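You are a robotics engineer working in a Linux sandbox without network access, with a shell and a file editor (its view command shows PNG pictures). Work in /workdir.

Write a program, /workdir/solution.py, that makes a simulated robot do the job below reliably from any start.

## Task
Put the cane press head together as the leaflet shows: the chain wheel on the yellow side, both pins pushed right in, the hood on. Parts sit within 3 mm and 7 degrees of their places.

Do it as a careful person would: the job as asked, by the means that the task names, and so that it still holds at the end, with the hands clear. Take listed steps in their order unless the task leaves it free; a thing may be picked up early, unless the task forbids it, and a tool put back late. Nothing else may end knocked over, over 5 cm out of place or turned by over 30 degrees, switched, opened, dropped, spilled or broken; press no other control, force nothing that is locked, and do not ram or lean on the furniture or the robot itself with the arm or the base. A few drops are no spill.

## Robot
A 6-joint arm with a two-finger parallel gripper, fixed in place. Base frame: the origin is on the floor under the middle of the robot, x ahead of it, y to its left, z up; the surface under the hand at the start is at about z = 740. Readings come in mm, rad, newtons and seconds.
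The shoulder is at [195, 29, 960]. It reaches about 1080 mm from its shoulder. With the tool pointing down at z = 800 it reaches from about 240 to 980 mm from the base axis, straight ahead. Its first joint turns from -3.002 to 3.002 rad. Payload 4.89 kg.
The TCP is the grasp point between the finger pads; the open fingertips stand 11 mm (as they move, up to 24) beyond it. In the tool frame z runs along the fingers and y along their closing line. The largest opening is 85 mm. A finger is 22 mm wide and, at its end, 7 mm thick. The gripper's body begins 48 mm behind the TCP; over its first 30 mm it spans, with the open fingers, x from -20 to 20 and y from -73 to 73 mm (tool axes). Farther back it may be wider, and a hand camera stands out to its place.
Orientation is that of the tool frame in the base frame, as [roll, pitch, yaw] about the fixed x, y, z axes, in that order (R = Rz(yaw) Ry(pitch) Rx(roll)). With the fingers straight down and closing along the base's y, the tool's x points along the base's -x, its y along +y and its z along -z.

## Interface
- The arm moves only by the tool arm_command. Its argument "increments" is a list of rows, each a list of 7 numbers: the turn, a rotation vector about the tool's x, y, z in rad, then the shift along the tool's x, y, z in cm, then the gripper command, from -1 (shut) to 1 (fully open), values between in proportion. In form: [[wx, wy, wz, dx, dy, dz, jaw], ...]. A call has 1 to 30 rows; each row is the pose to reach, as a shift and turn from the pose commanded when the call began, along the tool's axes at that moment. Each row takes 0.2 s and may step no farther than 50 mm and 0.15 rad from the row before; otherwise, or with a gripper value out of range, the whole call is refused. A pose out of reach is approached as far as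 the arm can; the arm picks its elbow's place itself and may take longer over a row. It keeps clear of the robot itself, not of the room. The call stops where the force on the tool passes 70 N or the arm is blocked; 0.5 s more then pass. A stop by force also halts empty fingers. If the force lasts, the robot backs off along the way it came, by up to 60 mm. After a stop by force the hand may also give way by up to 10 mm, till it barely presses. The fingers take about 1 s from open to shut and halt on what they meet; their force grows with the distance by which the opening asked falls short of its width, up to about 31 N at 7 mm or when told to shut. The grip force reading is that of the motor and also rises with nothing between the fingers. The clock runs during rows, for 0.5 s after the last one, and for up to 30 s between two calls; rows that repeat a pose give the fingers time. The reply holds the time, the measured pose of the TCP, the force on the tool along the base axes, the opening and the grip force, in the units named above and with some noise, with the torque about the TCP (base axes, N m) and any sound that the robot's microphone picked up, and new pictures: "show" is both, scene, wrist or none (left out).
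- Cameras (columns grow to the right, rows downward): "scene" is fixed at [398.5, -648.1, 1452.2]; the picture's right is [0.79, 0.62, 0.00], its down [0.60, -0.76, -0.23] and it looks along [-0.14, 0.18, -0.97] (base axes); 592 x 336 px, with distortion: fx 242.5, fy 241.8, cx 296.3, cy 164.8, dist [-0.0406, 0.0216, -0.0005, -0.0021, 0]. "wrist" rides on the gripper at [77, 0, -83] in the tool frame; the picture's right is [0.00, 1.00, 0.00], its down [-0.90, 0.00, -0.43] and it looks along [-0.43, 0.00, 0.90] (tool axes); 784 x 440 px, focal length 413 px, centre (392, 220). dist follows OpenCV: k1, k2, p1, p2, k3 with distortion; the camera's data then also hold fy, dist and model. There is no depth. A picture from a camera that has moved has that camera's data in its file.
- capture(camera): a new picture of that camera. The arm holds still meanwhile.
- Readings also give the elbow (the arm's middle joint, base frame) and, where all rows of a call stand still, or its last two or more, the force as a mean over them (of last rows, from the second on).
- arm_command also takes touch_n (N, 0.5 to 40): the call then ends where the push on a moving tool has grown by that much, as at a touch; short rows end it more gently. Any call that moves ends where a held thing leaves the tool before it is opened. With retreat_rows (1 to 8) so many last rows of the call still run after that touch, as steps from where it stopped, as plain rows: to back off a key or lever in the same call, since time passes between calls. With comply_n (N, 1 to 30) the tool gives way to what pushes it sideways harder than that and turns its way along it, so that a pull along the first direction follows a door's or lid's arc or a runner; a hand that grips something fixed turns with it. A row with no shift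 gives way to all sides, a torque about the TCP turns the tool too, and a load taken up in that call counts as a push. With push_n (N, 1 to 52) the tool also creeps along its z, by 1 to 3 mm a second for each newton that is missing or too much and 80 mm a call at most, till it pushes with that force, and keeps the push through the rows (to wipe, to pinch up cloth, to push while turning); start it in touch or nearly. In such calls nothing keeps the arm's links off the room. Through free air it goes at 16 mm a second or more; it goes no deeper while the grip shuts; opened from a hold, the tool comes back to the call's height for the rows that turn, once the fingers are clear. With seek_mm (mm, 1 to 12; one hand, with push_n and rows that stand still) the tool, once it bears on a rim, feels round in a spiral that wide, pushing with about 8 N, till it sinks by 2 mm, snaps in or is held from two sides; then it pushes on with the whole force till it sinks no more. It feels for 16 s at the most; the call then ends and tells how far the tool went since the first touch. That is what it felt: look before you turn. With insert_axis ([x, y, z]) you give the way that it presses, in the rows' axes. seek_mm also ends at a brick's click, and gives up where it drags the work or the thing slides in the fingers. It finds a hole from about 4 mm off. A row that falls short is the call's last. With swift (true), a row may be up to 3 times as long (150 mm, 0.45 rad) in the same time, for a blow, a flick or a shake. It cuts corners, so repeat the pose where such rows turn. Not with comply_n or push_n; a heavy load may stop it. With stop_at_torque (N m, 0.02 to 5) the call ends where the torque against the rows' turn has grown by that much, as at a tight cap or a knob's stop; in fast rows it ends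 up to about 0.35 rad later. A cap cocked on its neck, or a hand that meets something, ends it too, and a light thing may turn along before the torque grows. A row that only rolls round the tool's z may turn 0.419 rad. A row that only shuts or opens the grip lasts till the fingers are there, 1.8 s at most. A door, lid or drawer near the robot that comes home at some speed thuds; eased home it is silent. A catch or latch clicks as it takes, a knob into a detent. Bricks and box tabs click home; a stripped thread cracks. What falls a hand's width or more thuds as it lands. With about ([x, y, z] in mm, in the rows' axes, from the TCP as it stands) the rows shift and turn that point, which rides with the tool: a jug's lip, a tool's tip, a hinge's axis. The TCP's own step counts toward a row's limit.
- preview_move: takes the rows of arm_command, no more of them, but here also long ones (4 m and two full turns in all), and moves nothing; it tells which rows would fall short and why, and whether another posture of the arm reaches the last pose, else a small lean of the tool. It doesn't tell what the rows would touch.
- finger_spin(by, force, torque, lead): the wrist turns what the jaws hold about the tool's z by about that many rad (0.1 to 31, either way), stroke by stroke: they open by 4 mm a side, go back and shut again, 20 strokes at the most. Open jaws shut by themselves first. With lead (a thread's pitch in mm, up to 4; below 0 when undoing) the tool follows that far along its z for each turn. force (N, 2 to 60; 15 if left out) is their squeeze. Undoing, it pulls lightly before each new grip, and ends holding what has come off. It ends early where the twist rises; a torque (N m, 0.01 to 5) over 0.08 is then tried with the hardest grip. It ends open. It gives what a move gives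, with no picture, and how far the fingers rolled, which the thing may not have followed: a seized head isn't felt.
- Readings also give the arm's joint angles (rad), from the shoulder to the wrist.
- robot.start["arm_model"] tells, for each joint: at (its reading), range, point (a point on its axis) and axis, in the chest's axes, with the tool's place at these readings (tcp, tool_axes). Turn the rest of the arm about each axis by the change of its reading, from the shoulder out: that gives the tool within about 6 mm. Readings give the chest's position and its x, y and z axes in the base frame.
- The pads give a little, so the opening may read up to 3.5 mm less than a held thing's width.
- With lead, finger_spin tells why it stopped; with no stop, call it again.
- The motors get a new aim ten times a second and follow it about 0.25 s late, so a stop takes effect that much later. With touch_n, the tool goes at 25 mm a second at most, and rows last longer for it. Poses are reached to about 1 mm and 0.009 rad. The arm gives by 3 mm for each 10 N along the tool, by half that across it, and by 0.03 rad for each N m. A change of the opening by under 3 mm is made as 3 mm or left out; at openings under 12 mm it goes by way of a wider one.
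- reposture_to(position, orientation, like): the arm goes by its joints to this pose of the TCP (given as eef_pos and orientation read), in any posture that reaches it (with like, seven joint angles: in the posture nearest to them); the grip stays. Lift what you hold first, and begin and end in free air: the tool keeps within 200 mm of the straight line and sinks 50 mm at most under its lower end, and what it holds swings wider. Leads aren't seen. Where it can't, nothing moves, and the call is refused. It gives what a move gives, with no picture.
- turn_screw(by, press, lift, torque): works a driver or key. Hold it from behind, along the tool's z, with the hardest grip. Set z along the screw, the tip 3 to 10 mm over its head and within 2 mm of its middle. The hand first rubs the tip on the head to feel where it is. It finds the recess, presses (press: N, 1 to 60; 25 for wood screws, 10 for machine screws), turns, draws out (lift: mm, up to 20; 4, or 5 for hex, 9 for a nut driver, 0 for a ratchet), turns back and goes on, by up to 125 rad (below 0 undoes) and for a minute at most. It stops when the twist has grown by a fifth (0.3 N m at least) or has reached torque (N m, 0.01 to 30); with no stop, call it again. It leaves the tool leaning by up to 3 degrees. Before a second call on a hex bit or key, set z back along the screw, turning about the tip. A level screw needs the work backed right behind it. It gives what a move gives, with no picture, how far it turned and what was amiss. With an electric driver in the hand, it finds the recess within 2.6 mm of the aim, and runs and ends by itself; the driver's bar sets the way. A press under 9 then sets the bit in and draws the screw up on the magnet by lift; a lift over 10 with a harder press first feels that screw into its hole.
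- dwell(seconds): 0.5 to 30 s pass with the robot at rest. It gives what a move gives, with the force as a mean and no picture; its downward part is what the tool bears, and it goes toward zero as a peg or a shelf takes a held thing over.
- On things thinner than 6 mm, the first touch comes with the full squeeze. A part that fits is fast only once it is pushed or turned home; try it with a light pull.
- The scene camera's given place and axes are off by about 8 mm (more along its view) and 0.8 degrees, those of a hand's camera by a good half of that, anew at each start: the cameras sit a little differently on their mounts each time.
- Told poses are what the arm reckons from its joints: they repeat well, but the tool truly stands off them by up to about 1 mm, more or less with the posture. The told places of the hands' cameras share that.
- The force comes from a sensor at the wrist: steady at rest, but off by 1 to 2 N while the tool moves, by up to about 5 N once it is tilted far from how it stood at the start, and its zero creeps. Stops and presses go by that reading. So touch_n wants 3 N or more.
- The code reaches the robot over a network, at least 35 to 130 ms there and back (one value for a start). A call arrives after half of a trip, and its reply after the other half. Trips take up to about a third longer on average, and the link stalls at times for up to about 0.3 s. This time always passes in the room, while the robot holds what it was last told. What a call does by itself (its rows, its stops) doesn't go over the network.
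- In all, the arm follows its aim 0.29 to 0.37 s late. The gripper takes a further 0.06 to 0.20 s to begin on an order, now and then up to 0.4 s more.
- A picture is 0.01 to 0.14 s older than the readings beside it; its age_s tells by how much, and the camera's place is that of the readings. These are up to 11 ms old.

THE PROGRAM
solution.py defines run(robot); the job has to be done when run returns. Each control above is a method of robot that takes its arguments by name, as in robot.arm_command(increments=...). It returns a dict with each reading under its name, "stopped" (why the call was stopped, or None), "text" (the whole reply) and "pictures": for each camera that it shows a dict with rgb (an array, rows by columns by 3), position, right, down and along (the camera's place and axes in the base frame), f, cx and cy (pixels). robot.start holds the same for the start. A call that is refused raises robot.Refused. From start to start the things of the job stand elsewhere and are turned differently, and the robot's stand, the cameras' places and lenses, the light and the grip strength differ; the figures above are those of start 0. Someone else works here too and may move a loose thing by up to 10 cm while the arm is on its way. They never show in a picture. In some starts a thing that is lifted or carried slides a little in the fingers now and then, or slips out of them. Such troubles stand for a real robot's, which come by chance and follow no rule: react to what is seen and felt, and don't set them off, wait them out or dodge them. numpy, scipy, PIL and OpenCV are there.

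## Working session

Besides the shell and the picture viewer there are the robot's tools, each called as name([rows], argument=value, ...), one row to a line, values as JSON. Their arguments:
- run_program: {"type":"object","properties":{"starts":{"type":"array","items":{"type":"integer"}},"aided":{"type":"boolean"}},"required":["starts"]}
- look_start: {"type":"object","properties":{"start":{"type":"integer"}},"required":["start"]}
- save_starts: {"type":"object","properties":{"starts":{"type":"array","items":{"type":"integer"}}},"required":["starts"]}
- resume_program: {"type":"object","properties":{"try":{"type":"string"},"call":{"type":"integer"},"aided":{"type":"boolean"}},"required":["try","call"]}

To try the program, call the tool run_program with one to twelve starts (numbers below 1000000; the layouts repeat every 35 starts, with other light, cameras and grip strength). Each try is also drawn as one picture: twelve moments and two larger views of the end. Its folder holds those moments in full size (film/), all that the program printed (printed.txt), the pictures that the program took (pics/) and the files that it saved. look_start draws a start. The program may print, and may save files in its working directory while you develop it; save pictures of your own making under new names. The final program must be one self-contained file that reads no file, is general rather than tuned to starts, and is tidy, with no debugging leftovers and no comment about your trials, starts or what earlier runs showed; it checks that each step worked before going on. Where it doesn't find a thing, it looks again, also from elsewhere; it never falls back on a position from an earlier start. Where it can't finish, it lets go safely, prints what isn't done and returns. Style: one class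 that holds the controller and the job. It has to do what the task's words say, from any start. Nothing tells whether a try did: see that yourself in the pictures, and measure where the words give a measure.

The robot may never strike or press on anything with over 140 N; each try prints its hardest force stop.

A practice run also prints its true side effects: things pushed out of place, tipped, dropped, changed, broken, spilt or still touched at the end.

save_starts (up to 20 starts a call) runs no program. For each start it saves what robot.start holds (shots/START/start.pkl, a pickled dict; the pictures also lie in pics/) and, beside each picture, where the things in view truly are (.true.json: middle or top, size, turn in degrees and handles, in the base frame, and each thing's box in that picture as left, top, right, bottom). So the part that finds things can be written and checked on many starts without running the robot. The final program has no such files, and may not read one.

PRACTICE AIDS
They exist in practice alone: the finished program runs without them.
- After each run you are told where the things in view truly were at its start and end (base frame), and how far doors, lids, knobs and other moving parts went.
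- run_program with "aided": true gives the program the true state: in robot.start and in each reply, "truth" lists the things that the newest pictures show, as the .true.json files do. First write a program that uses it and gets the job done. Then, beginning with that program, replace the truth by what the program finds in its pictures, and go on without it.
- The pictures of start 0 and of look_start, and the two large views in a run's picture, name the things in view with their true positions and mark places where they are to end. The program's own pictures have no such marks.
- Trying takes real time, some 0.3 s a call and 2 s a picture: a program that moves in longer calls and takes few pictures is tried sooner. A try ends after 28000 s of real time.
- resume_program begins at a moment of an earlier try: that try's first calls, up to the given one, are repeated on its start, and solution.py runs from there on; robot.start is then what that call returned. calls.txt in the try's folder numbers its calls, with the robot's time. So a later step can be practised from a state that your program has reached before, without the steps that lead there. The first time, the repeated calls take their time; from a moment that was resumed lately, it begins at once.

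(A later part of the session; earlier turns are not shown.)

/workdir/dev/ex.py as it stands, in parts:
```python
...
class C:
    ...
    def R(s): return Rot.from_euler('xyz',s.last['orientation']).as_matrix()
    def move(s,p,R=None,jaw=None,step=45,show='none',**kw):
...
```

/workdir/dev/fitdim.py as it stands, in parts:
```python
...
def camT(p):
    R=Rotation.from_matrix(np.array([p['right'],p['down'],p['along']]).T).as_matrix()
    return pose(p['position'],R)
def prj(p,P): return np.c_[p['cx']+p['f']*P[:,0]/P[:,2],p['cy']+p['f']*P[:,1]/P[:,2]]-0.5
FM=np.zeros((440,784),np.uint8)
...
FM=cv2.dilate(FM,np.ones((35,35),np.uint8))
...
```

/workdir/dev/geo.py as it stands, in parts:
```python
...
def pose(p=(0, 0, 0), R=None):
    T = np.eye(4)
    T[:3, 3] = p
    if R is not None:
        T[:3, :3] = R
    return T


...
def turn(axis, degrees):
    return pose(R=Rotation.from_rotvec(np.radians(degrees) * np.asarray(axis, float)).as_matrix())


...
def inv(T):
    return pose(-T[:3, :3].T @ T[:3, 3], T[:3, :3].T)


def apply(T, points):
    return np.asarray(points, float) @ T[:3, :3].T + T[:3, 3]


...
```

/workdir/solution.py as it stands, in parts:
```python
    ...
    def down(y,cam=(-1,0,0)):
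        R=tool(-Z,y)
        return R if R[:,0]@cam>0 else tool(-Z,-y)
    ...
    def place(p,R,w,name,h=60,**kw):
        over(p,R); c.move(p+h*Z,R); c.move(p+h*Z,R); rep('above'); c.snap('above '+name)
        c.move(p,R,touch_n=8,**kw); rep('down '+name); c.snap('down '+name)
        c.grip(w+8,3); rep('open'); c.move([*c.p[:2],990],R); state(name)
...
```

View /workdir/tmp/a.png

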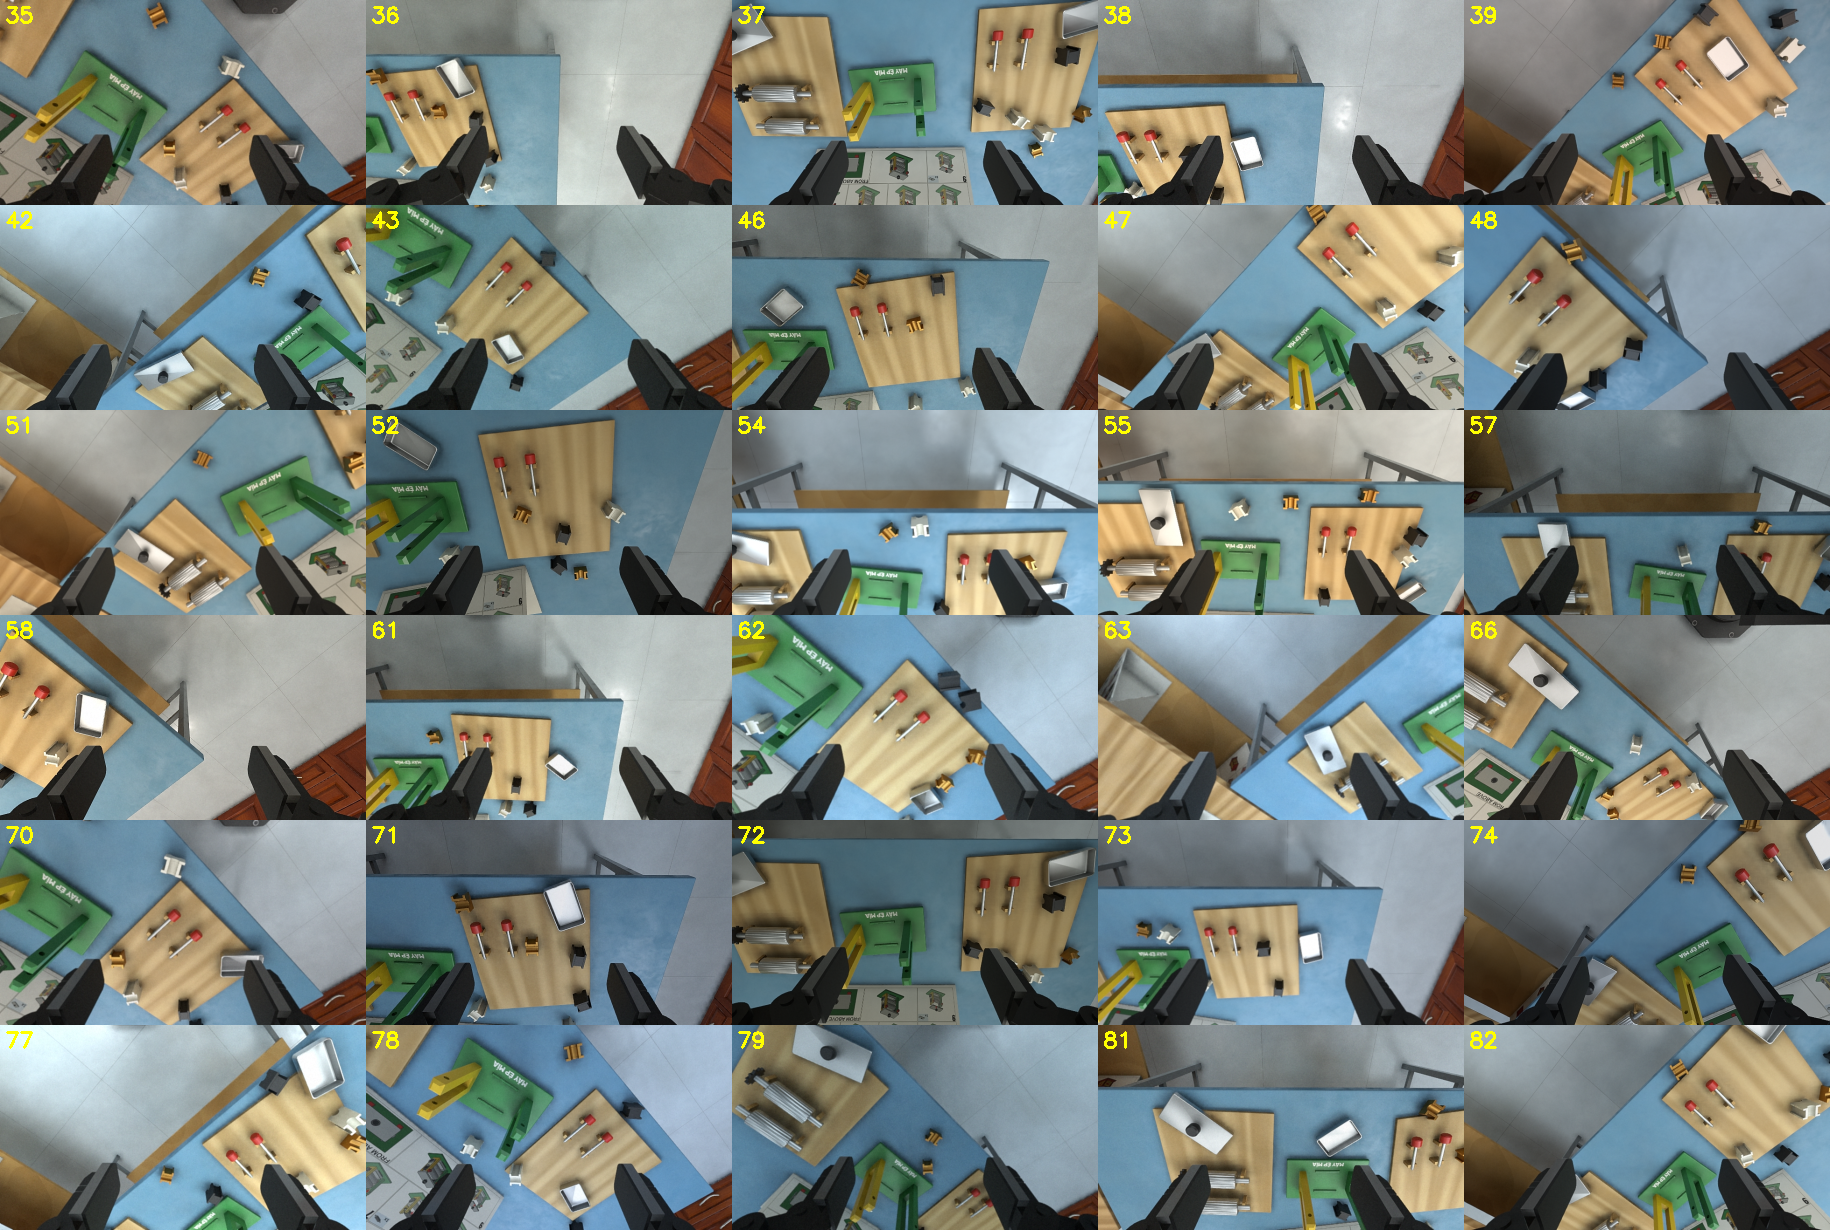

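```bash
cd /workdir; cat > tmp/col.py <<'E'
import sys,os,json; sys.path.insert(0,'/workdir/dev')
from fitdim import *
for run in ('007_start17','005_start2'):
  L=pickle.load(open(f'runs/{run}/log.pkl','rb')); o=[]
  for l in L[::4]:
    im=l['pic']['rgb'].astype(float)+1; m=np.log(im[...,2]/im[...,0]); k=(m>np.percentile(m,97)-0.25)&(im[...,1]>60)&(m>.3)
    w=(im[...,0]>im[...,2]*1.3)&(im[...,0]<im[...,2]*2)&(im[...,0]>im[...,1]*1.05)&(im[...,1]>80)
    o.append(f"{np.median(im[k],0).astype(int) if k.sum()>500 else ''}{np.median(im[w],0).astype(int) if w.sum()>20000 else ''}")
  print(' '.join(o))
D={}
for s in sorted(map(int,os.listdir('shots'))):
    p=pickle.load(open(f'shots/{s}/start.pkl','rb'))['pictures']['wrist']; T=json.load(open(f'shots/{s}/pics/000_wrist.true.json'))['things']
    im=cv2.GaussianBlur(p['rgb'].astype(np.float32),(0,0),0.8)+2; m=np.log(im[...,2]/im[...,0]); k=(m>np.percentile(m[im[...,1]>50],97)-0.2)&(im[...,1]>50)
    tab=np.median(im[k],0); n=np.log(im/tab); D.setdefault('table',[]).append(n[k][::200]); D.setdefault('abs',[]).append(np.log(tab/[110,155,195])[None])
    for t in T:
        if 'box' not in t or t['tilt'] not in(0,90) or (t['tilt']==90 and 'pin' not in t['name']): continue
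        M=inv(camT(p))@pose(t['centre'])@turn(Z,t['yaw']); nm=t['name']; r=np.random.uniform(-1,1,(150,3))
        if nm=='cane press frame': S={'green':r*[35,25,0]+[0,0,-71],'yellow':r*[3,3,40]+[60,22,30],'gpost':r*[3,3,40]+[-60,22,30]}
        elif 'pin' in nm: S={'red':r*[3,3,3]+[0,-35,0]}
        elif 'board' in nm: S={'wood':r*[100,120,0]+[0,0,-5]}
        elif 'leaf' in nm: continue
        elif 'hood' in nm: S={'hood':r*[15,20,0]+[45,0,-8],'knob':r*[4,4,4]+[0,0,10]}
        else: S={nm:r*np.array(t['size'])*0.25}
        for nm,P in S.items():
            uv=prj(p,apply(M,P)).round().astype(int); ok=(uv>3).all(1)&(uv<[780,436]).all(1); uv=uv[ok]; uv=uv[FM[uv[:,1],uv[:,0]]==0]
            if len(uv)>100: D.setdefault(nm,[]).append(n[uv[:,1],uv[:,0]])
for nm,v in D.items():
    a=np.vstack(v); f=np.c_[a[:,0]-a[:,1],a[:,2]-a[:,1],a[:,1]]
    md=np.array([np.median(np.c_[b[:,0]-b[:,1],b[:,2]-b[:,1],b[:,1]],0) for b in v])
    print(f'{nm:15s}',len(v),'px 5/50/95',*[np.percentile(f[:,i],[5,50,95]).round(2) for i in range(3)],'| med range',*[np.percentile(md[:,i],[2,98]).round(2) for i in range(3)])
E
python3 tmp/col.py
```

```text
[104 139 154] [111 147 163][188 156 105] [102 134 148][181 149  98] [125 162 180][206 171 116] [118 151 167][167 138  91] [110 146 162] [135 175 194][225 185 125] [123 160 176][219 182 125] [108 142 158] [135 176 196][219 183 125] [135 174 194][211 177 121] [121 157 174][202 168 114] [114 151 167][200 165 112] [114 149 165][198 164 110] [115 152 169][204 169 116] [121 157 174][206 171 116] [107 141 156][181 149 100]
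[106 154 193] [121 170 210] [ 89 133 167][145 133 101] [ 99 148 185] [ 91 139 175][165 148 111] [103 152 189][148 135 101] [ 92 136 171][139 128  98] [ 98 142 178][148 136 105] [ 98 145 182][125 113  86] [104 153 192][163 151 117] [106 159 201][162 150 115] [100 149 187][170 158 121] [ 88 134 169][169 156 120] [ 95 143 179][172 158 123] [101 154 194][166 154 120] [ 78 118 152][144 133 102] [ 89 135 172][162 150 116] [ 85 129 164][155 144 112]
table           75 px 5/50/95 [-0.04  0.01  0.06] [-0.03 -0.    0.02] [-0.51 -0.    0.14] | med range [-0.    0.02] [-0.01  0.  ] [-0.01  0.01]
abs             75 px 5/50/95 [-0.03  0.03  0.1 ] [-0.15 -0.09 -0.02] [-0.3  -0.03  0.18] | med range [-0.06  0.11] [-0.17 -0.01] [-0.33  0.19]
green           48 px 5/50/95 [-0.4  -0.19 -0.07] [-0.73 -0.57 -0.47] [-0.5  -0.07  0.07] | med range [-0.32  0.03] [-0.7  -0.43] [-0.29  0.05]
yellow          15 px 5/50/95 [0.39 0.5  0.59] [-1.99 -1.43 -0.51] [-0.61 -0.28  0.12] | med range [0.41 0.57] [-1.85 -0.65] [-0.55  0.1 ]
gpost           19 px 5/50/95 [-0.63 -0.39 -0.12] [-0.85 -0.68 -0.33] [-1.   -0.68 -0.  ] | med range [-0.55 -0.16] [-0.79 -0.4 ] [-0.94 -0.18]
bronze bearing  79 px 5/50/95 [0.34 0.61 0.82] [-1.5  -0.86 -0.53] [-1.17 -0.36  0.23] | med range [0.39 0.8 ] [-1.44 -0.65] [-1.11  0.06]
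nylon bearing   69 px 5/50/95 [0.23 0.31 0.39] [-0.36 -0.22 -0.17] [-0.38 -0.02  0.47] | med range [0.22 0.4 ] [-0.37 -0.17] [-0.33  0.36]
cap bearing     76 px 5/50/95 [0.08 0.3  0.47] [-0.47 -0.15 -0.02] [-1.91 -1.39 -0.44] | med range [0.06 0.46] [-0.46 -0.01] [-1.86 -0.46]
red             119 px 5/50/95 [0.65 1.28 1.54] [-0.58 -0.28 -0.18] [-1.44 -0.86 -0.33] | med range [0.53 1.56] [-0.59 -0.18] [-1.44 -0.21]
wood            39 px 5/50/95 [0.29 0.45 0.51] [-0.53 -0.47 -0.15] [-0.6   0.09  0.3 ] | med range [0.41 0.48] [-0.51 -0.44] [-0.04  0.18]
juice pan       32 px 5/50/95 [0.25 0.3  0.35] [-0.2  -0.15 -0.11] [-0.13  0.48  0.65] | med range [0.25 0.35] [-0.22 -0.09] [-0.11  0.67]
knob            22 px 5/50/95 [0.23 0.27 0.3 ] [-0.16 -0.14 -0.1 ] [-1.49 -0.74 -0.59] | med range [0.25 0.29] [-0.16 -0.11] [-1.38 -0.6 ]
hood            25 px 5/50/95 [0.24 0.28 0.31] [-0.16 -0.14 -0.11] [-0.02  0.38  0.48] | med range [0.24 0.3 ] [-0.16 -0.11] [-0.05  0.51]
```

```bash
cd /workdir; mkdir -p src; python3 - <<'E'
import json,glob,numpy as np
for s in range(35):
    T=json.load(open(f'shots/{s}/pics/000_scene.true.json'))['things']+json.load(open(f'shots/{s}/pics/000_wrist.true.json'))['things']
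    for t in T:
        if 'roller board' in t['name'] or 'leaf' in t['name']: print(s,t['name'],t['size'],t['foot_top_z'])
E
cat > src/a_geometry.py <<'E'
"""Assembles the cane press head in the leaflet's order.

Everything is measured with the hand camera: colour masks propose where a part lies, and the edges of
its model, fitted to several pictures, give its pose. Lengths are in mm; poses are 4 x 4 matrices.
"""
import itertools
from functools import lru_cache
from types import SimpleNamespace as Record

import cv2
import numpy as np
from scipy.spatial import ConvexHull
from scipy.spatial.transform import Rotation

X, Y, Z = np.eye(3)


# ---------------------------------------------------------------------------------------------- poses

def unit(v):
    v = np.asarray(v, float)
    return v / np.maximum(np.linalg.norm(v, axis=-1, keepdims=True), 1e-12)


def pose(place=(0, 0, 0), axes=None):
    T = np.eye(4)
    T[:3, 3] = place
    if axes is not None:
        T[:3, :3] = axes
    return T


def shift(x=0.0, y=0.0, z=0.0):
    return pose((x, y, z))


def twist(v):
    """The pose made of a shift and a rotation vector."""
    return pose(v[:3], cv2.Rodrigues(np.array(v[3:], float))[0])


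def untwist(T):
    return np.r_[T[:3, 3], Rotation.from_matrix(T[:3, :3]).as_rotvec()]


def turn(axis, degrees):
    return twist(np.r_[0, 0, 0, np.radians(degrees) * np.asarray(axis, float)])


def inv(T):
    return pose(-T[:3, :3].T @ T[:3, 3], T[:3, :3].T)


def apply(T, points):
    return np.asarray(points, float) @ T[:3, :3].T + T[:3, 3]


def moved(T, by):
    return pose(by) @ T


def gap(A, B):
    """Distance and angle (degrees) between two poses."""
    cosine = (np.trace(A[:3, :3].T @ B[:3, :3]) - 1) / 2
    return np.linalg.norm(A[:3, 3] - B[:3, 3]), np.degrees(np.arccos(np.clip(cosine, -1, 1)))


def lean(T):
    """Angle (degrees) between the tool's z and straight down."""
    return np.degrees(np.arccos(np.clip(-T[..., 2, 2], -1, 1)))


def tool_pose(place, closing, approach):
    return pose(place, np.c_[np.cross(closing, approach), closing, approach])


# --------------------------------------------------------------------------------------------- solids

def box(x0, x1, y0, y1, z0, z1):
    return np.array(list(itertools.product((x0, x1), (y0, y1), (z0, z1))), float)


def lathe(profile, n=20):
    """Corners of a round body about x, from (x, radius) pairs."""
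    a = (np.arange(n) + 0.5) * 2 * np.pi / n
    return np.vstack([np.c_[np.full(n, x), r * np.cos(a), r * np.sin(a)] for x, r in profile])


def plate(a, b, radius, z0, z1):
    """Corners of a level plate with half sides a and b and rounded corners."""
    t = np.linspace(0, np.pi / 2, 4)
    quarter = np.c_[a - radius * (1 - np.cos(t)), b - radius * (1 - np.sin(t))]
    return np.vstack([np.c_[quarter * (i, j), np.full(len(t), z)] for i in (1, -1) for j in (1, -1) for z in (z0, z1)])


def mirrored(piece, *axes):
    pieces = [piece]
    for axis in axes:
        pieces += [p * (1 - 2 * axis) for p in pieces]
    return pieces


def solid(pieces, spacing=None):
    """A union of convex pieces; with a spacing, also sample points on the edges that can be seen."""
    hulls = [ConvexHull(p) for p in pieces]
    planes = [h.equations[np.unique(h.equations.round(4) + 0.0, axis=0, return_index=True)[1]] for h in hulls]
    corners = np.vstack(pieces)
    body = Record(pieces=pieces, hulls=hulls, corners=corners, low=corners.min(0), high=corners.max(0),
                  planes=np.vstack(planes), first=np.cumsum([0] + [len(p) for p in planes[:-1]]))
    if spacing:
        sample_edges(body, spacing)
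    return body


def sample_edges(body, spacing):
    rows = []
    for hull in body.hulls:
        for face, others in enumerate(hull.neighbors):
            for k, other in enumerate(others):
                n1, n2 = hull.equations[face, :3], hull.equations[other, :3]
                if face < other and n1 @ n2 < 0.9999:
                    a, b = hull.points[np.delete(hull.simplices[face], k)]
                    n = max(1, round(np.linalg.norm(b - a) / spacing))
                    rows += [(a + (b - a) * (i + 0.5) / n, (b - a) / n, n1, n2) for i in range(n)]
    point, step, n1, n2 = np.array(rows).transpose(1, 0, 2)
    # How much of a small ring round an edge lies in the body tells a crease from a flush joint.
    t = (np.arange(48)[:, None] + 0.3) * np.pi / 24
    ring = point[:, None] + 0.05 * (np.cos(t) * n1[:, None] + np.sin(t) * np.cross(unit(step), n1)[:, None])
    filled = (distance(body, ring.reshape(-1, 3)) < 1e-6).reshape(len(point), -1).mean(1)
    crease = np.abs(filled - 0.5) > 0.1
    keep = (filled < 0.9) & (crease | ((n1 * n2).sum(1) > 0.8))
    keep &= np.isin(np.arange(len(point)), np.unique(point.round(2), axis=0, return_index=True)[1])
    body.point, body.step, body.n1, body.n2, body.crease = (v[keep] for v in (point, step, n1, n2, crease))


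def skin(body, spacing):
    """Points spread over the body's surface."""
    points = []
    for hull in body.hulls:
        for a, b, c in hull.points[hull.simplices]:
            n = int(max(np.linalg.norm([b - a, c - a, c - b], axis=1)) / spacing) + 1
            i, j = np.nonzero(np.add.outer(np.arange(n + 1), np.arange(n + 1)) <= n)
            points.append(a + np.outer(i / n, b - a) + np.outer(j / n, c - a))
    points = np.vstack([body.corners] + points)
    points = points[np.unique((points / spacing).round(), axis=0, return_index=True)[1]]
    return points[distance(body, points) > -1]


def distance(body, points):
    """A lower bound of each point's distance from the body; negative inside."""
    return np.maximum.reduceat(body.planes[:, :3] @ points.T + body.planes[:, 3:], body.first).min(0)


def hides(body, points, eye, grow):
    """Whether the body, grown by so much, stands between each point and the eye."""
    height = body.planes[:, :3] @ points.T + body.planes[:, 3:] - grow
    rate = body.planes[:, :3] @ (eye - points).T
    entering = rate < -1e-9
    t = -height / np.where(entering, rate, np.maximum(rate, 1e-9))
    enter = np.maximum.reduceat(np.where(entering, t, 0), body.first)
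    leave = np.minimum.reduceat(np.where(entering, 1, t), body.first)
    return (np.maximum(enter, 0) < np.minimum(leave, 1)).any(0)


def visible_edges(body, eye):
    """Indices of the edge samples that show from the eye."""
    ray = eye - body.point
    front1, front2 = (ray * body.n1).sum(1) > 0, (ray * body.n2).sum(1) > 0
    index = np.flatnonzero((body.crease & front1) | (front1 != front2))
    return index[~hides(body, body.point[index], eye, -0.08)]

E
cat > src/b_models.py <<'E'

# --------------------------------------------------------------------------------------------- models
# The frame's origin is on the table under its middle, with x towards the yellow cheek and y away from
# the lettering. Parts have their origin in the middle; rollers and pins lie along x.

CHEEK, POST_FACE, POST_TOP, SLOT_FLOOR, HOLE_HEIGHT = 60.0, 30.0, 166.0, 38.0, 142.8
BOARD_TOP = 10.0
PIN_SHOULDER, PIN_TIP = -26.0, 43.0


def frame_pieces():
    post = np.vstack([box(52, 68, 13, POST_FACE, 12, POST_TOP - 4), box(56, 64, 17, 26, POST_TOP - 1, POST_TOP)])
    base = np.vstack([plate(100, 62, 3, 2, 10), plate(98.5, 60.5, 2, 0, 12)])
    return ([base] + mirrored(post, X, Y) + mirrored(box(52, 68, -13, 13, 12, SLOT_FLOOR), X)
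            + mirrored(box(-30, 30, 30, 33, 12, 15.5), Y))


def bearing_pieces(height, top_groove, bottom_groove):
    h, r = height / 2, 7.5
    arc = [(r * np.cos(a), r * np.sin(a)) for a in np.linspace(0, np.pi, 7)]
    strips = [np.array([(x, y, z) for x in (-12.8, 12.8) for y, depth in pair
                        for z in (depth * bottom_groove - h, h - depth * top_groove)]) for pair in zip(arc, arc[1:])]
    return strips + mirrored(box(-12.8, 12.8, r, 12.2, -h, h), Y) + mirrored(box(8.8, 12.8, 12.2, 17, -h, h), X, Y)


def pan_pieces():
    corner = plate(44, 28, 5, -10, 10)
    return ([plate(44, 28, 5, -10, -8)] + mirrored(box(-39, 39, 26.3, 28, -10, 10), Y)
            + mirrored(box(42.3, 44, -23, 23, -10, 10), X)
            + mirrored(np.vstack([corner[(corner[:, :2] > 0).all(1)], box(39, 39, 26.3, 26.3, -10, 10),
                                  box(42.3, 42.3, 23, 23, -10, 10)]), X, Y))


def roller_pieces(chain_wheel):
    pieces = [lathe([(-46, 18), (-44, 20), (44, 20), (46, 18)], 24), lathe([(-77, 7), (77, 7)], 16)]
    return pieces + [lathe([(77, 20), (81.5, 20)], 24)] * chain_wheel


def pin_pieces():
    return [lathe([(-43, 8), (-41, 10), (PIN_SHOULDER, 10)]), lathe([(PIN_SHOULDER, 3), (38, 3), (PIN_TIP, 0.6)], 12)]


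def hood_pieces():
    knob = [lathe([(-1.5, 9.5), (2, 13), (16, 13), (19, 10)]), lathe([(-7.5, 6), (-1.5, 6)], 12)]
    return [plate(72.5, 34.5, 2.5, -19, -7.5)] + [apply(turn(Y, -90), p) for p in knob]


def leaflet_pieces():
    return [np.vstack([box(-210, 210, -96, -92, 0, 2), box(-210, 210, 36, 40, 263, 265)])]


def fingertip(opening):
    """How far the fingertips stand beyond the TCP: the fingers swing on links."""
    return np.sqrt(56.6 ** 2 - (opening / 2 - 5.4) ** 2) - 31.8


@lru_cache(maxsize=None)
def hand(opening):
    """The gripper and its cameras in the tool frame, with points on them for collision checks."""
    h, tip = opening / 2, fingertip(opening)
    finger = [box(-11, 11, h, h + 7.5, tip - 38, tip), box(-8, 8, h + 7, h + 13.5, tip - 40, tip - 5),
              np.vstack([box(-19.5, 19.5, h + 1, h + 14, tip - 50, tip - 39), box(-19.5, 19.5, 7, 19, -85, -75)]),
              np.vstack([box(-19.5, 19.5, h + 7, h + 30, tip - 54, tip - 41), box(-19.5, 19.5, 40, 62 + h / 5, -95, -72)])]
    palm = np.vstack([box(-19, 19, -21, 21, -50, -48), box(-19, 19, -43, 43, -100, -72)])
    base = apply(turn(Y, 90), lathe([(96, 38), (200, 40)], 12))
    camera = apply(shift(83, 0, -104) @ turn(Y, -25.5), box(-14, 14, -14, 14, -14, 14))
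    stalk = np.vstack([box(36, 38, -6, 6, -134, -120), box(70, 72, -6, 6, -118, -104)])
    gripper = [p for piece in finger for p in mirrored(piece, Y)] + [palm]
    body = solid(gripper)
    body.skin = skin(solid(gripper + [base, camera, stalk, box(-57, -30, -21, 21, -130, -84)]), 6.0)
    return body

E
cat > src/d_arm.py <<'E'

class CanePress:
    """The robot's controller, its picture of the table, and the job."""

    def __init__(self, robot):
        self.robot = robot
        self.reply = robot.start
        self.aim = self.measured()
        self.opening = 85.0
        self.arm = self.read_arm(robot.start)
        self.mount = inv(self.aim) @ told_camera(robot.start["pictures"]["wrist"])
        self.mount_error = np.eye(4)
        self.table_z = TABLE_GUESS
        self.table_colour = None
        self.frame = None
        self.things = []
        self.held = None

    # ------------------------------------------------------------------------------------ kinematics

    @staticmethod
    def read_arm(start):
        model = start["arm_model"]
        chest = pose(start["chest position"], np.transpose(start["chest axes"]))
        used = np.flatnonzero(np.linalg.norm(model["axis"], axis=1) > 0.5)
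        tool = pose(model["tcp"], Rotation.from_matrix(np.transpose(model["tool_axes"])).as_matrix())
        return Record(at=np.array(model["at"])[used], range=np.array(model["range"])[used], tool=chest @ tool,
                      point=apply(chest, model["point"])[used], axis=unit(model["axis"] @ chest[:3, :3].T)[used])

    def forward(self, q):
        """Tool poses, joint places and joint axes for rows of joint angles."""
        T = np.tile(np.eye(4), (len(q), 1, 1))
        points, axes = np.zeros((2, len(q), 6, 3))
        for j, (point, axis) in enumerate(zip(self.arm.point, self.arm.axis)):
            points[:, j], axes[:, j] = T[:, :3, :3] @ point + T[:, :3, 3], T[:, :3, :3] @ axis
            joint = np.tile(np.eye(4), (len(q), 1, 1))
            joint[:, :3, :3] = Rotation.from_rotvec(np.outer(q[:, j] - self.arm.at[j], axis)).as_matrix()
            joint[:, :3, 3] = point - joint[:, :3, :3] @ point
            T = T @ joint
        return T @ self.arm.tool, points, axes

    def joints(self, poses):
        """Joint angles for tool poses, elbow up, and whether each pose is reached with room to spare."""
        poses = np.reshape(poses, (-1, 4, 4))
        out = poses[:, :2, 3] - self.arm.point[0, :2]
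        bearing = np.arctan2(out[:, 1], out[:, 0]) - 0.17
        q = np.tile([0.0, 0.4, 1.5, 1.9, np.pi / 2, 0.0], (len(poses), 1))
        q[:, 0], q[:, 5] = bearing, bearing - np.arctan2(-poses[:, 1, 0], -poses[:, 0, 0])
        for _ in range(14):
            T, points, axes = self.forward(q)
            twist_left = Rotation.from_matrix(poses[:, :3, :3] @ T[:, :3, :3].transpose(0, 2, 1)).as_rotvec()
            error = np.hstack([(poses[:, :3, 3] - T[:, :3, 3]) / 400, twist_left])
            if np.abs(error).max() < 1e-5:
                break
            J = np.concatenate([np.cross(axes, T[:, None, :3, 3] - points) / 400, axes], axis=2)
            step = np.linalg.solve(J @ J.transpose(0, 2, 1) + 1e-4 * np.eye(6), J @ error[..., None])[..., 0]
            q += step / np.maximum(1, np.abs(step).max(1, keepdims=True) / 0.5)
            q[:, 2] = np.maximum(q[:, 2], 0.1)
        q[:, 5] = (q[:, 5] + np.pi) % (2 * np.pi) - np.pi
        inside = ((q > self.arm.range[:, 0] + 0.15) & (q < self.arm.range[:, 1] - 0.15)).all(1)
        return q, inside & (np.abs(error).max(1) < 2e-3) & (q[:, 2] > 0.3) & (np.sin(q[:, 4]) > 0.35)

    def reaches(self, *poses):
        return self.joints(poses)[1].all()

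    def outward(self, place):
        """The level direction from the robot to a place."""
        return unit((place - self.arm.point[0]) * (1, 1, 0))

    # ------------------------------------------------------------------------------------- clearance

    def clearance(self, points, ignore=(), reach=30.0):
        """The least distance, up to reach, from the points to the table and the things on it."""
        least = min(reach, points[:, 2].min() - self.table_z)
        for thing in self.things:
            if thing is not self.held and not any(thing is other for other in ignore):
                local = apply(inv(thing.pose), points)
                near = ((local > thing.body.low - least) & (local < thing.body.high + least)).all(1)
                if near.any():
                    least = min(least, distance(thing.body, local[near]).min())
            if least < 0:
                break
        return least

    def hand_room(self, T, opening, ignore=()):
        return self.clearance(apply(T, hand(round(opening)).skin), ignore)

    def arm_room(self, q):
        """Clearance of the forearm and the wrist, taken as a chain of balls."""
        points = self.forward(np.reshape(q, (-1, 6)))[1]
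        balls = np.linspace(points[:, 2:5], points[:, 3:6], 8).reshape(-1, 3)
        return self.clearance(balls, reach=LINK_RADIUS + 30) - LINK_RADIUS

    def room(self, T):
        """Clearance of the hand as it is now, with what it holds, at a pose."""
        points = hand(round(self.width())).skin
        if self.held:
            points = np.vstack([points, apply(self.held.in_hand, self.held.kind.skin)])
        return self.clearance(apply(T, points))

    # ---------------------------------------------------------------------------------------- motion

    def measured(self):
        return pose(self.reply["eef_pos"], Rotation.from_euler("xyz", self.reply["orientation"]).as_matrix())

    def width(self):
        return self.reply["opening"] if self.held else self.opening

    def follow(self, poses, **options):
        """Runs through the poses, a row each. Returns False if the arm was stopped on the way."""
        while poses:
            rows = [untwist(inv(self.aim) @ poses[0])]
            for T in poses[1:30]:
                row = untwist(inv(self.aim) @ T)
                if np.linalg.norm(row[3:] - rows[-1][3:]) > 0.149:
                    break
                rows.append(row)
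            jaw = self.opening / 42.5 - 1
            increments = [[float(v) for v in (*row[3:], *row[:3] / 10, jaw)] for row in rows]
            self.reply = self.robot.arm_command(increments=increments, **options)
            wanted, poses = poses[len(rows) - 1], poses[len(rows):]
            miss = untwist(inv(wanted) @ self.measured())
            if self.reply["stopped"] or np.linalg.norm(miss[:3]) > 8:
                self.aim = self.measured()
                return False
            self.aim = wanted @ twist(miss * (0 if "touch_n" in options else 0.4))
        return True

    def line(self, T, step=30.0, **options):
        """A straight move."""
        v = untwist(inv(self.aim) @ T)
        n = int(max(np.linalg.norm(v[:3]) / step, np.linalg.norm(v[3:]) / 0.1)) + 1
        return self.follow([self.aim @ twist(v * i / n) for i in range(1, n + 1)], **options)

    def set_fingers(self, opening):
        self.opening = min(opening, 85.0)
        self.follow([self.aim])

    def leg(self, q0, q1):
        """Rows from one posture to another, starting and ending gently."""
        poses = self.forward(np.linspace(q0, q1, 41))[0]
        steps = np.array([gap(a, b) for a, b in zip(poses, poses[1:])])
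        effort = np.r_[0, np.cumsum((steps / (47, 7.9)).max(1) + 1e-9)]
        n = int(effort[-1] + 1.1) + 1
        pace = np.cumsum(np.minimum(1, 0.45 * np.minimum(np.arange(n) + 1, n - np.arange(n))))
        share = np.interp(pace / pace[-1] * effort[-1], effort, np.linspace(0, 1, 41))
        return q0 + np.outer(share, q1 - q0)

    def raised(self, T, height):
        """The pose lifted to at least this height over the table, and drawn in as far as the arm needs."""
        T = moved(T, Z * max(0, self.table_z + height - T[2, 3]))
        options = [moved(T, -self.outward(T[:3, 3]) * d) for d in range(0, 300, 15)]
        return options[self.joints(options)[1].argmax()]

    def travel(self, T):
        """Goes to a pose by the lowest way that keeps clear of everything."""
        ends = self.room(self.aim), self.room(T)
        best = None
        for height in (0, 130, 190, 250, 300, 350, 420):
            way = [self.aim] + [self.raised(S, height) for S in (self.aim, T) if S[2, 3] < self.table_z + height - 5] + [T]
            stops = self.joints(way)[0]
            q = np.vstack([self.leg(a, b) for a, b in zip(stops, stops[1:])])
            fine = np.vstack([(np.vstack([stops[:1], q[:-1]]) + q) / 2, q[:-1]])
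            spare = self.arm_room(fine) - 10
            for S in self.forward(fine)[0]:
                wanted = min(TRAVEL_ROOM, *(end - 2 + 0.15 * gap(S, E)[0] for end, E in zip(ends, (self.aim, T))))
                spare = min(spare, self.room(S) - wanted)
                if best and spare < best[0]:
                    break
            if best is None or spare > best[0]:
                best = spare, q
            if spare >= 0:
                break
        if best[0] < -10:
            raise RuntimeError("no clear way for the arm")
        if not self.follow(list(self.forward(best[1])[0][:-1]) + [T, T]):
            raise RuntimeError("the arm was stopped on its way")

    def viewpoint(self, target, range_, slant=0.0, roll=0.0):
        """A tool pose from which the camera looks at the target, leaning outwards at least by slant."""
        out = self.outward(target)
        side = np.cross(Z, out)
        options = []
        for extra, further in itertools.product(range(0, 45, 7), (0, 60)):
            T = turn(side, -slant - extra) @ tool_pose((0, 0, 0), side, -Z) @ turn(Z, roll)
            camera = T @ self.mount
            options.append(moved(T, target - camera[:3, 2] * (range_ + further) - camera[:3, 3]))
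        for T, q, reached in zip(options, *self.joints(options)):
            if reached and self.room(T) > TRAVEL_ROOM and self.arm_room(q) > TRAVEL_ROOM:
                return T
        return None

E
cat > tmp/collect_tail.py <<'E'

TABLE_GUESS=740.; LINK_RADIUS=60.; TRAVEL_ROOM=20.
def told_camera(p): return pose(p['position'],Rotation.from_matrix(np.c_[p['right'],p['down'],p['along']]).as_matrix())
import pickle,time
def run(robot):
    c=CanePress(robot); log=[]; T=robot.start['truth']
    f=[t for t in T if t['name']=='cane press frame'][0]
    F=pose((*f['centre'][:2],740))@turn(Z,f['yaw'])
    c.things=[Record(body=solid(frame_pieces()),pose=F),Record(body=solid([box(-300,300,170,400,0,265)]),pose=F)]
    def shot(tag,*a,**k):
        t0=time.process_time()
        P=c.viewpoint(*a,**k)
        if P is None: print('no view',tag); return
        c.travel(P); r=robot.capture(camera='wrist')
        print(tag,c.reply['time'],np.round(untwist(inv(P)@c.measured())*[1,1,1,57,57,57],1),round(float(lean(P))),round(time.process_time()-t0,2))
        log.append(dict(tag=tag,pic=r['pictures']['wrist'],opening=c.reply['opening'],truth=r['truth']))
    b=c.outward(c.aim[:3,3]); shot('scan',b*720+[60,0,740],600,slant=-10)
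    o=apply(F,(0,0,80))
    for s,r in [(0,70),(35,0),(0,-70)]: shot('cal',o,330,slant=s,roll=r)
    for x,y in [(270,-120),(250,80),(-30,-130),(-50,120),(-330,110),(-330,-120)]: shot('survey',apply(F,(x,y,0)),400,slant=-10)
    pickle.dump(dict(start=robot.start,log=log),open('log.pkl','wb'))
E
cat src/a_geometry.py src/b_models.py src/d_arm.py tmp/collect_tail.py > solution.py
cat > dev/fake.py <<'E'
# kinematic stand-in for the robot, to catch crashes before spending a real try
import pickle,json,numpy as np
from scipy.spatial.transform import Rotation as Rot
class Refused(Exception): pass
class Fake:
    Refused=Refused
    def __init__(s,n):
        s.start=pickle.load(open(f'/workdir/shots/{n}/start.pkl','rb')); s.start['truth']=json.load(open(f'/workdir/shots/{n}/pics/000_scene.true.json'))['things']
        s.p=np.array(s.start['eef_pos']); s.R=Rot.from_euler('xyz',s.start['orientation']); s.t=0; s.o=85.; s.calls=0
    def rep(s): return dict(eef_pos=list(s.p),orientation=list(s.R.as_euler('xyz')),stopped=None,opening=s.o,time=round(s.t,1),force=[0,0,0],text='')
    def arm_command(s,increments,**k):
        a=np.array(increments); assert 1<=len(a)<=30; d=np.diff(np.vstack([np.zeros(7),a]),axis=0)
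        assert np.linalg.norm(d[:,:3],axis=1).max()<=0.15 and np.linalg.norm(d[:,3:6],axis=1).max()<=5,(np.linalg.norm(d[:,:3],axis=1).max(),np.linalg.norm(d[:,3:6],axis=1).max())
        assert np.abs(a[:,6]).max()<=1
        s.p=s.p+s.R.apply(a[-1,3:6]*10); s.R=s.R*Rot.from_rotvec(a[-1,:3]); s.o=(a[-1,6]+1)*42.5; s.calls+=1
        s.t+=0.6+(np.maximum(0.2,np.linalg.norm(d[:,3:6],axis=1)/2.5).sum() if 'touch_n' in k else 0.2*len(a)); return s.rep()
    def capture(s,camera): return dict(pictures=s.start['pictures'],truth=[])
E
cd tmp && python3 -c "
import sys; sys.path[:0]=['/workdir','/workdir/dev']
import solution,fake
for n in (21,25): solution.run(fake.Fake(n))
print(len(solution.hand(85).skin))"
```

```text
9 cane roller board [260.0, 300.0, 39.0] [740.0, 779.0]
9 cane roller board [260.0, 300.0, 39.0] [740.0, 779.0]
18 cane roller board [260.0, 300.0, 39.0] [740.0, 779.0]
18 cane roller board [260.0, 300.0, 39.0] [740.0, 779.0]
34 cane roller board [260.0, 300.0, 39.0] [740.0, 779.0]
34 cane roller board [260.0, 300.0, 39.0] [740.0, 779.0]
scan 2.2 [ 0. -0.  0.  0. -0. -0.] 10 0.11
cal 5.2 [ 0. -0.  0.  0.  0.  0.] 0 0.09
cal 8.4 [ 0.  0. -0.  0. -0.  0.] 35 0.03
cal 11.6 [-0.  0.  0.  0.  0.  0.] 0 0.03
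survey 15.0 [ 0. -0.  0.  0.  0.  0.] 3 0.03
survey 16.8 [ 0. -0. -0. -0. -0.  0.] 11 0.02
survey 19.0 [ 0. -0. -0.  0.  0.  0.] 10 0.02
survey 21.0 [ 0.  0. -0.  0. -0. -0.] 4 0.02
survey 23.2 [ 0. -0. -0.  0.  0.  0.] 4 0.03
survey 25.0 [0. 0. 0. 0. 0. 0.] 10 0.02
scan 3.4 [ 0. -0.  0. -0. -0.  0.] 10 0.03
cal 7.2 [ 0.  0.  0.  0. -0.  0.] 0 0.03
cal 10.4 [ 0.  0.  0. -0. -0.  0.] 35 0.03
cal 13.6 [-0. -0.  0.  0.  0.  0.] 0 0.03
survey 17.0 [ 0.  0.  0. -0. -0.  0.] 10 0.03
survey 18.8 [ 0.  0.  0.  0. -0. -0.] 4 0.02
survey 21.2 [-0.  0.  0.  0. -0.  0.] 10 0.02
survey 23.2 [ 0.  0.  0.  0. -0. -0.] 4 0.02
survey 25.4 [ 0.  0.  0.  0. -0. -0.] 4 0.02
survey 27.2 [ 0. -0.  0.  0. -0. -0.] 10 0.02
2337
```

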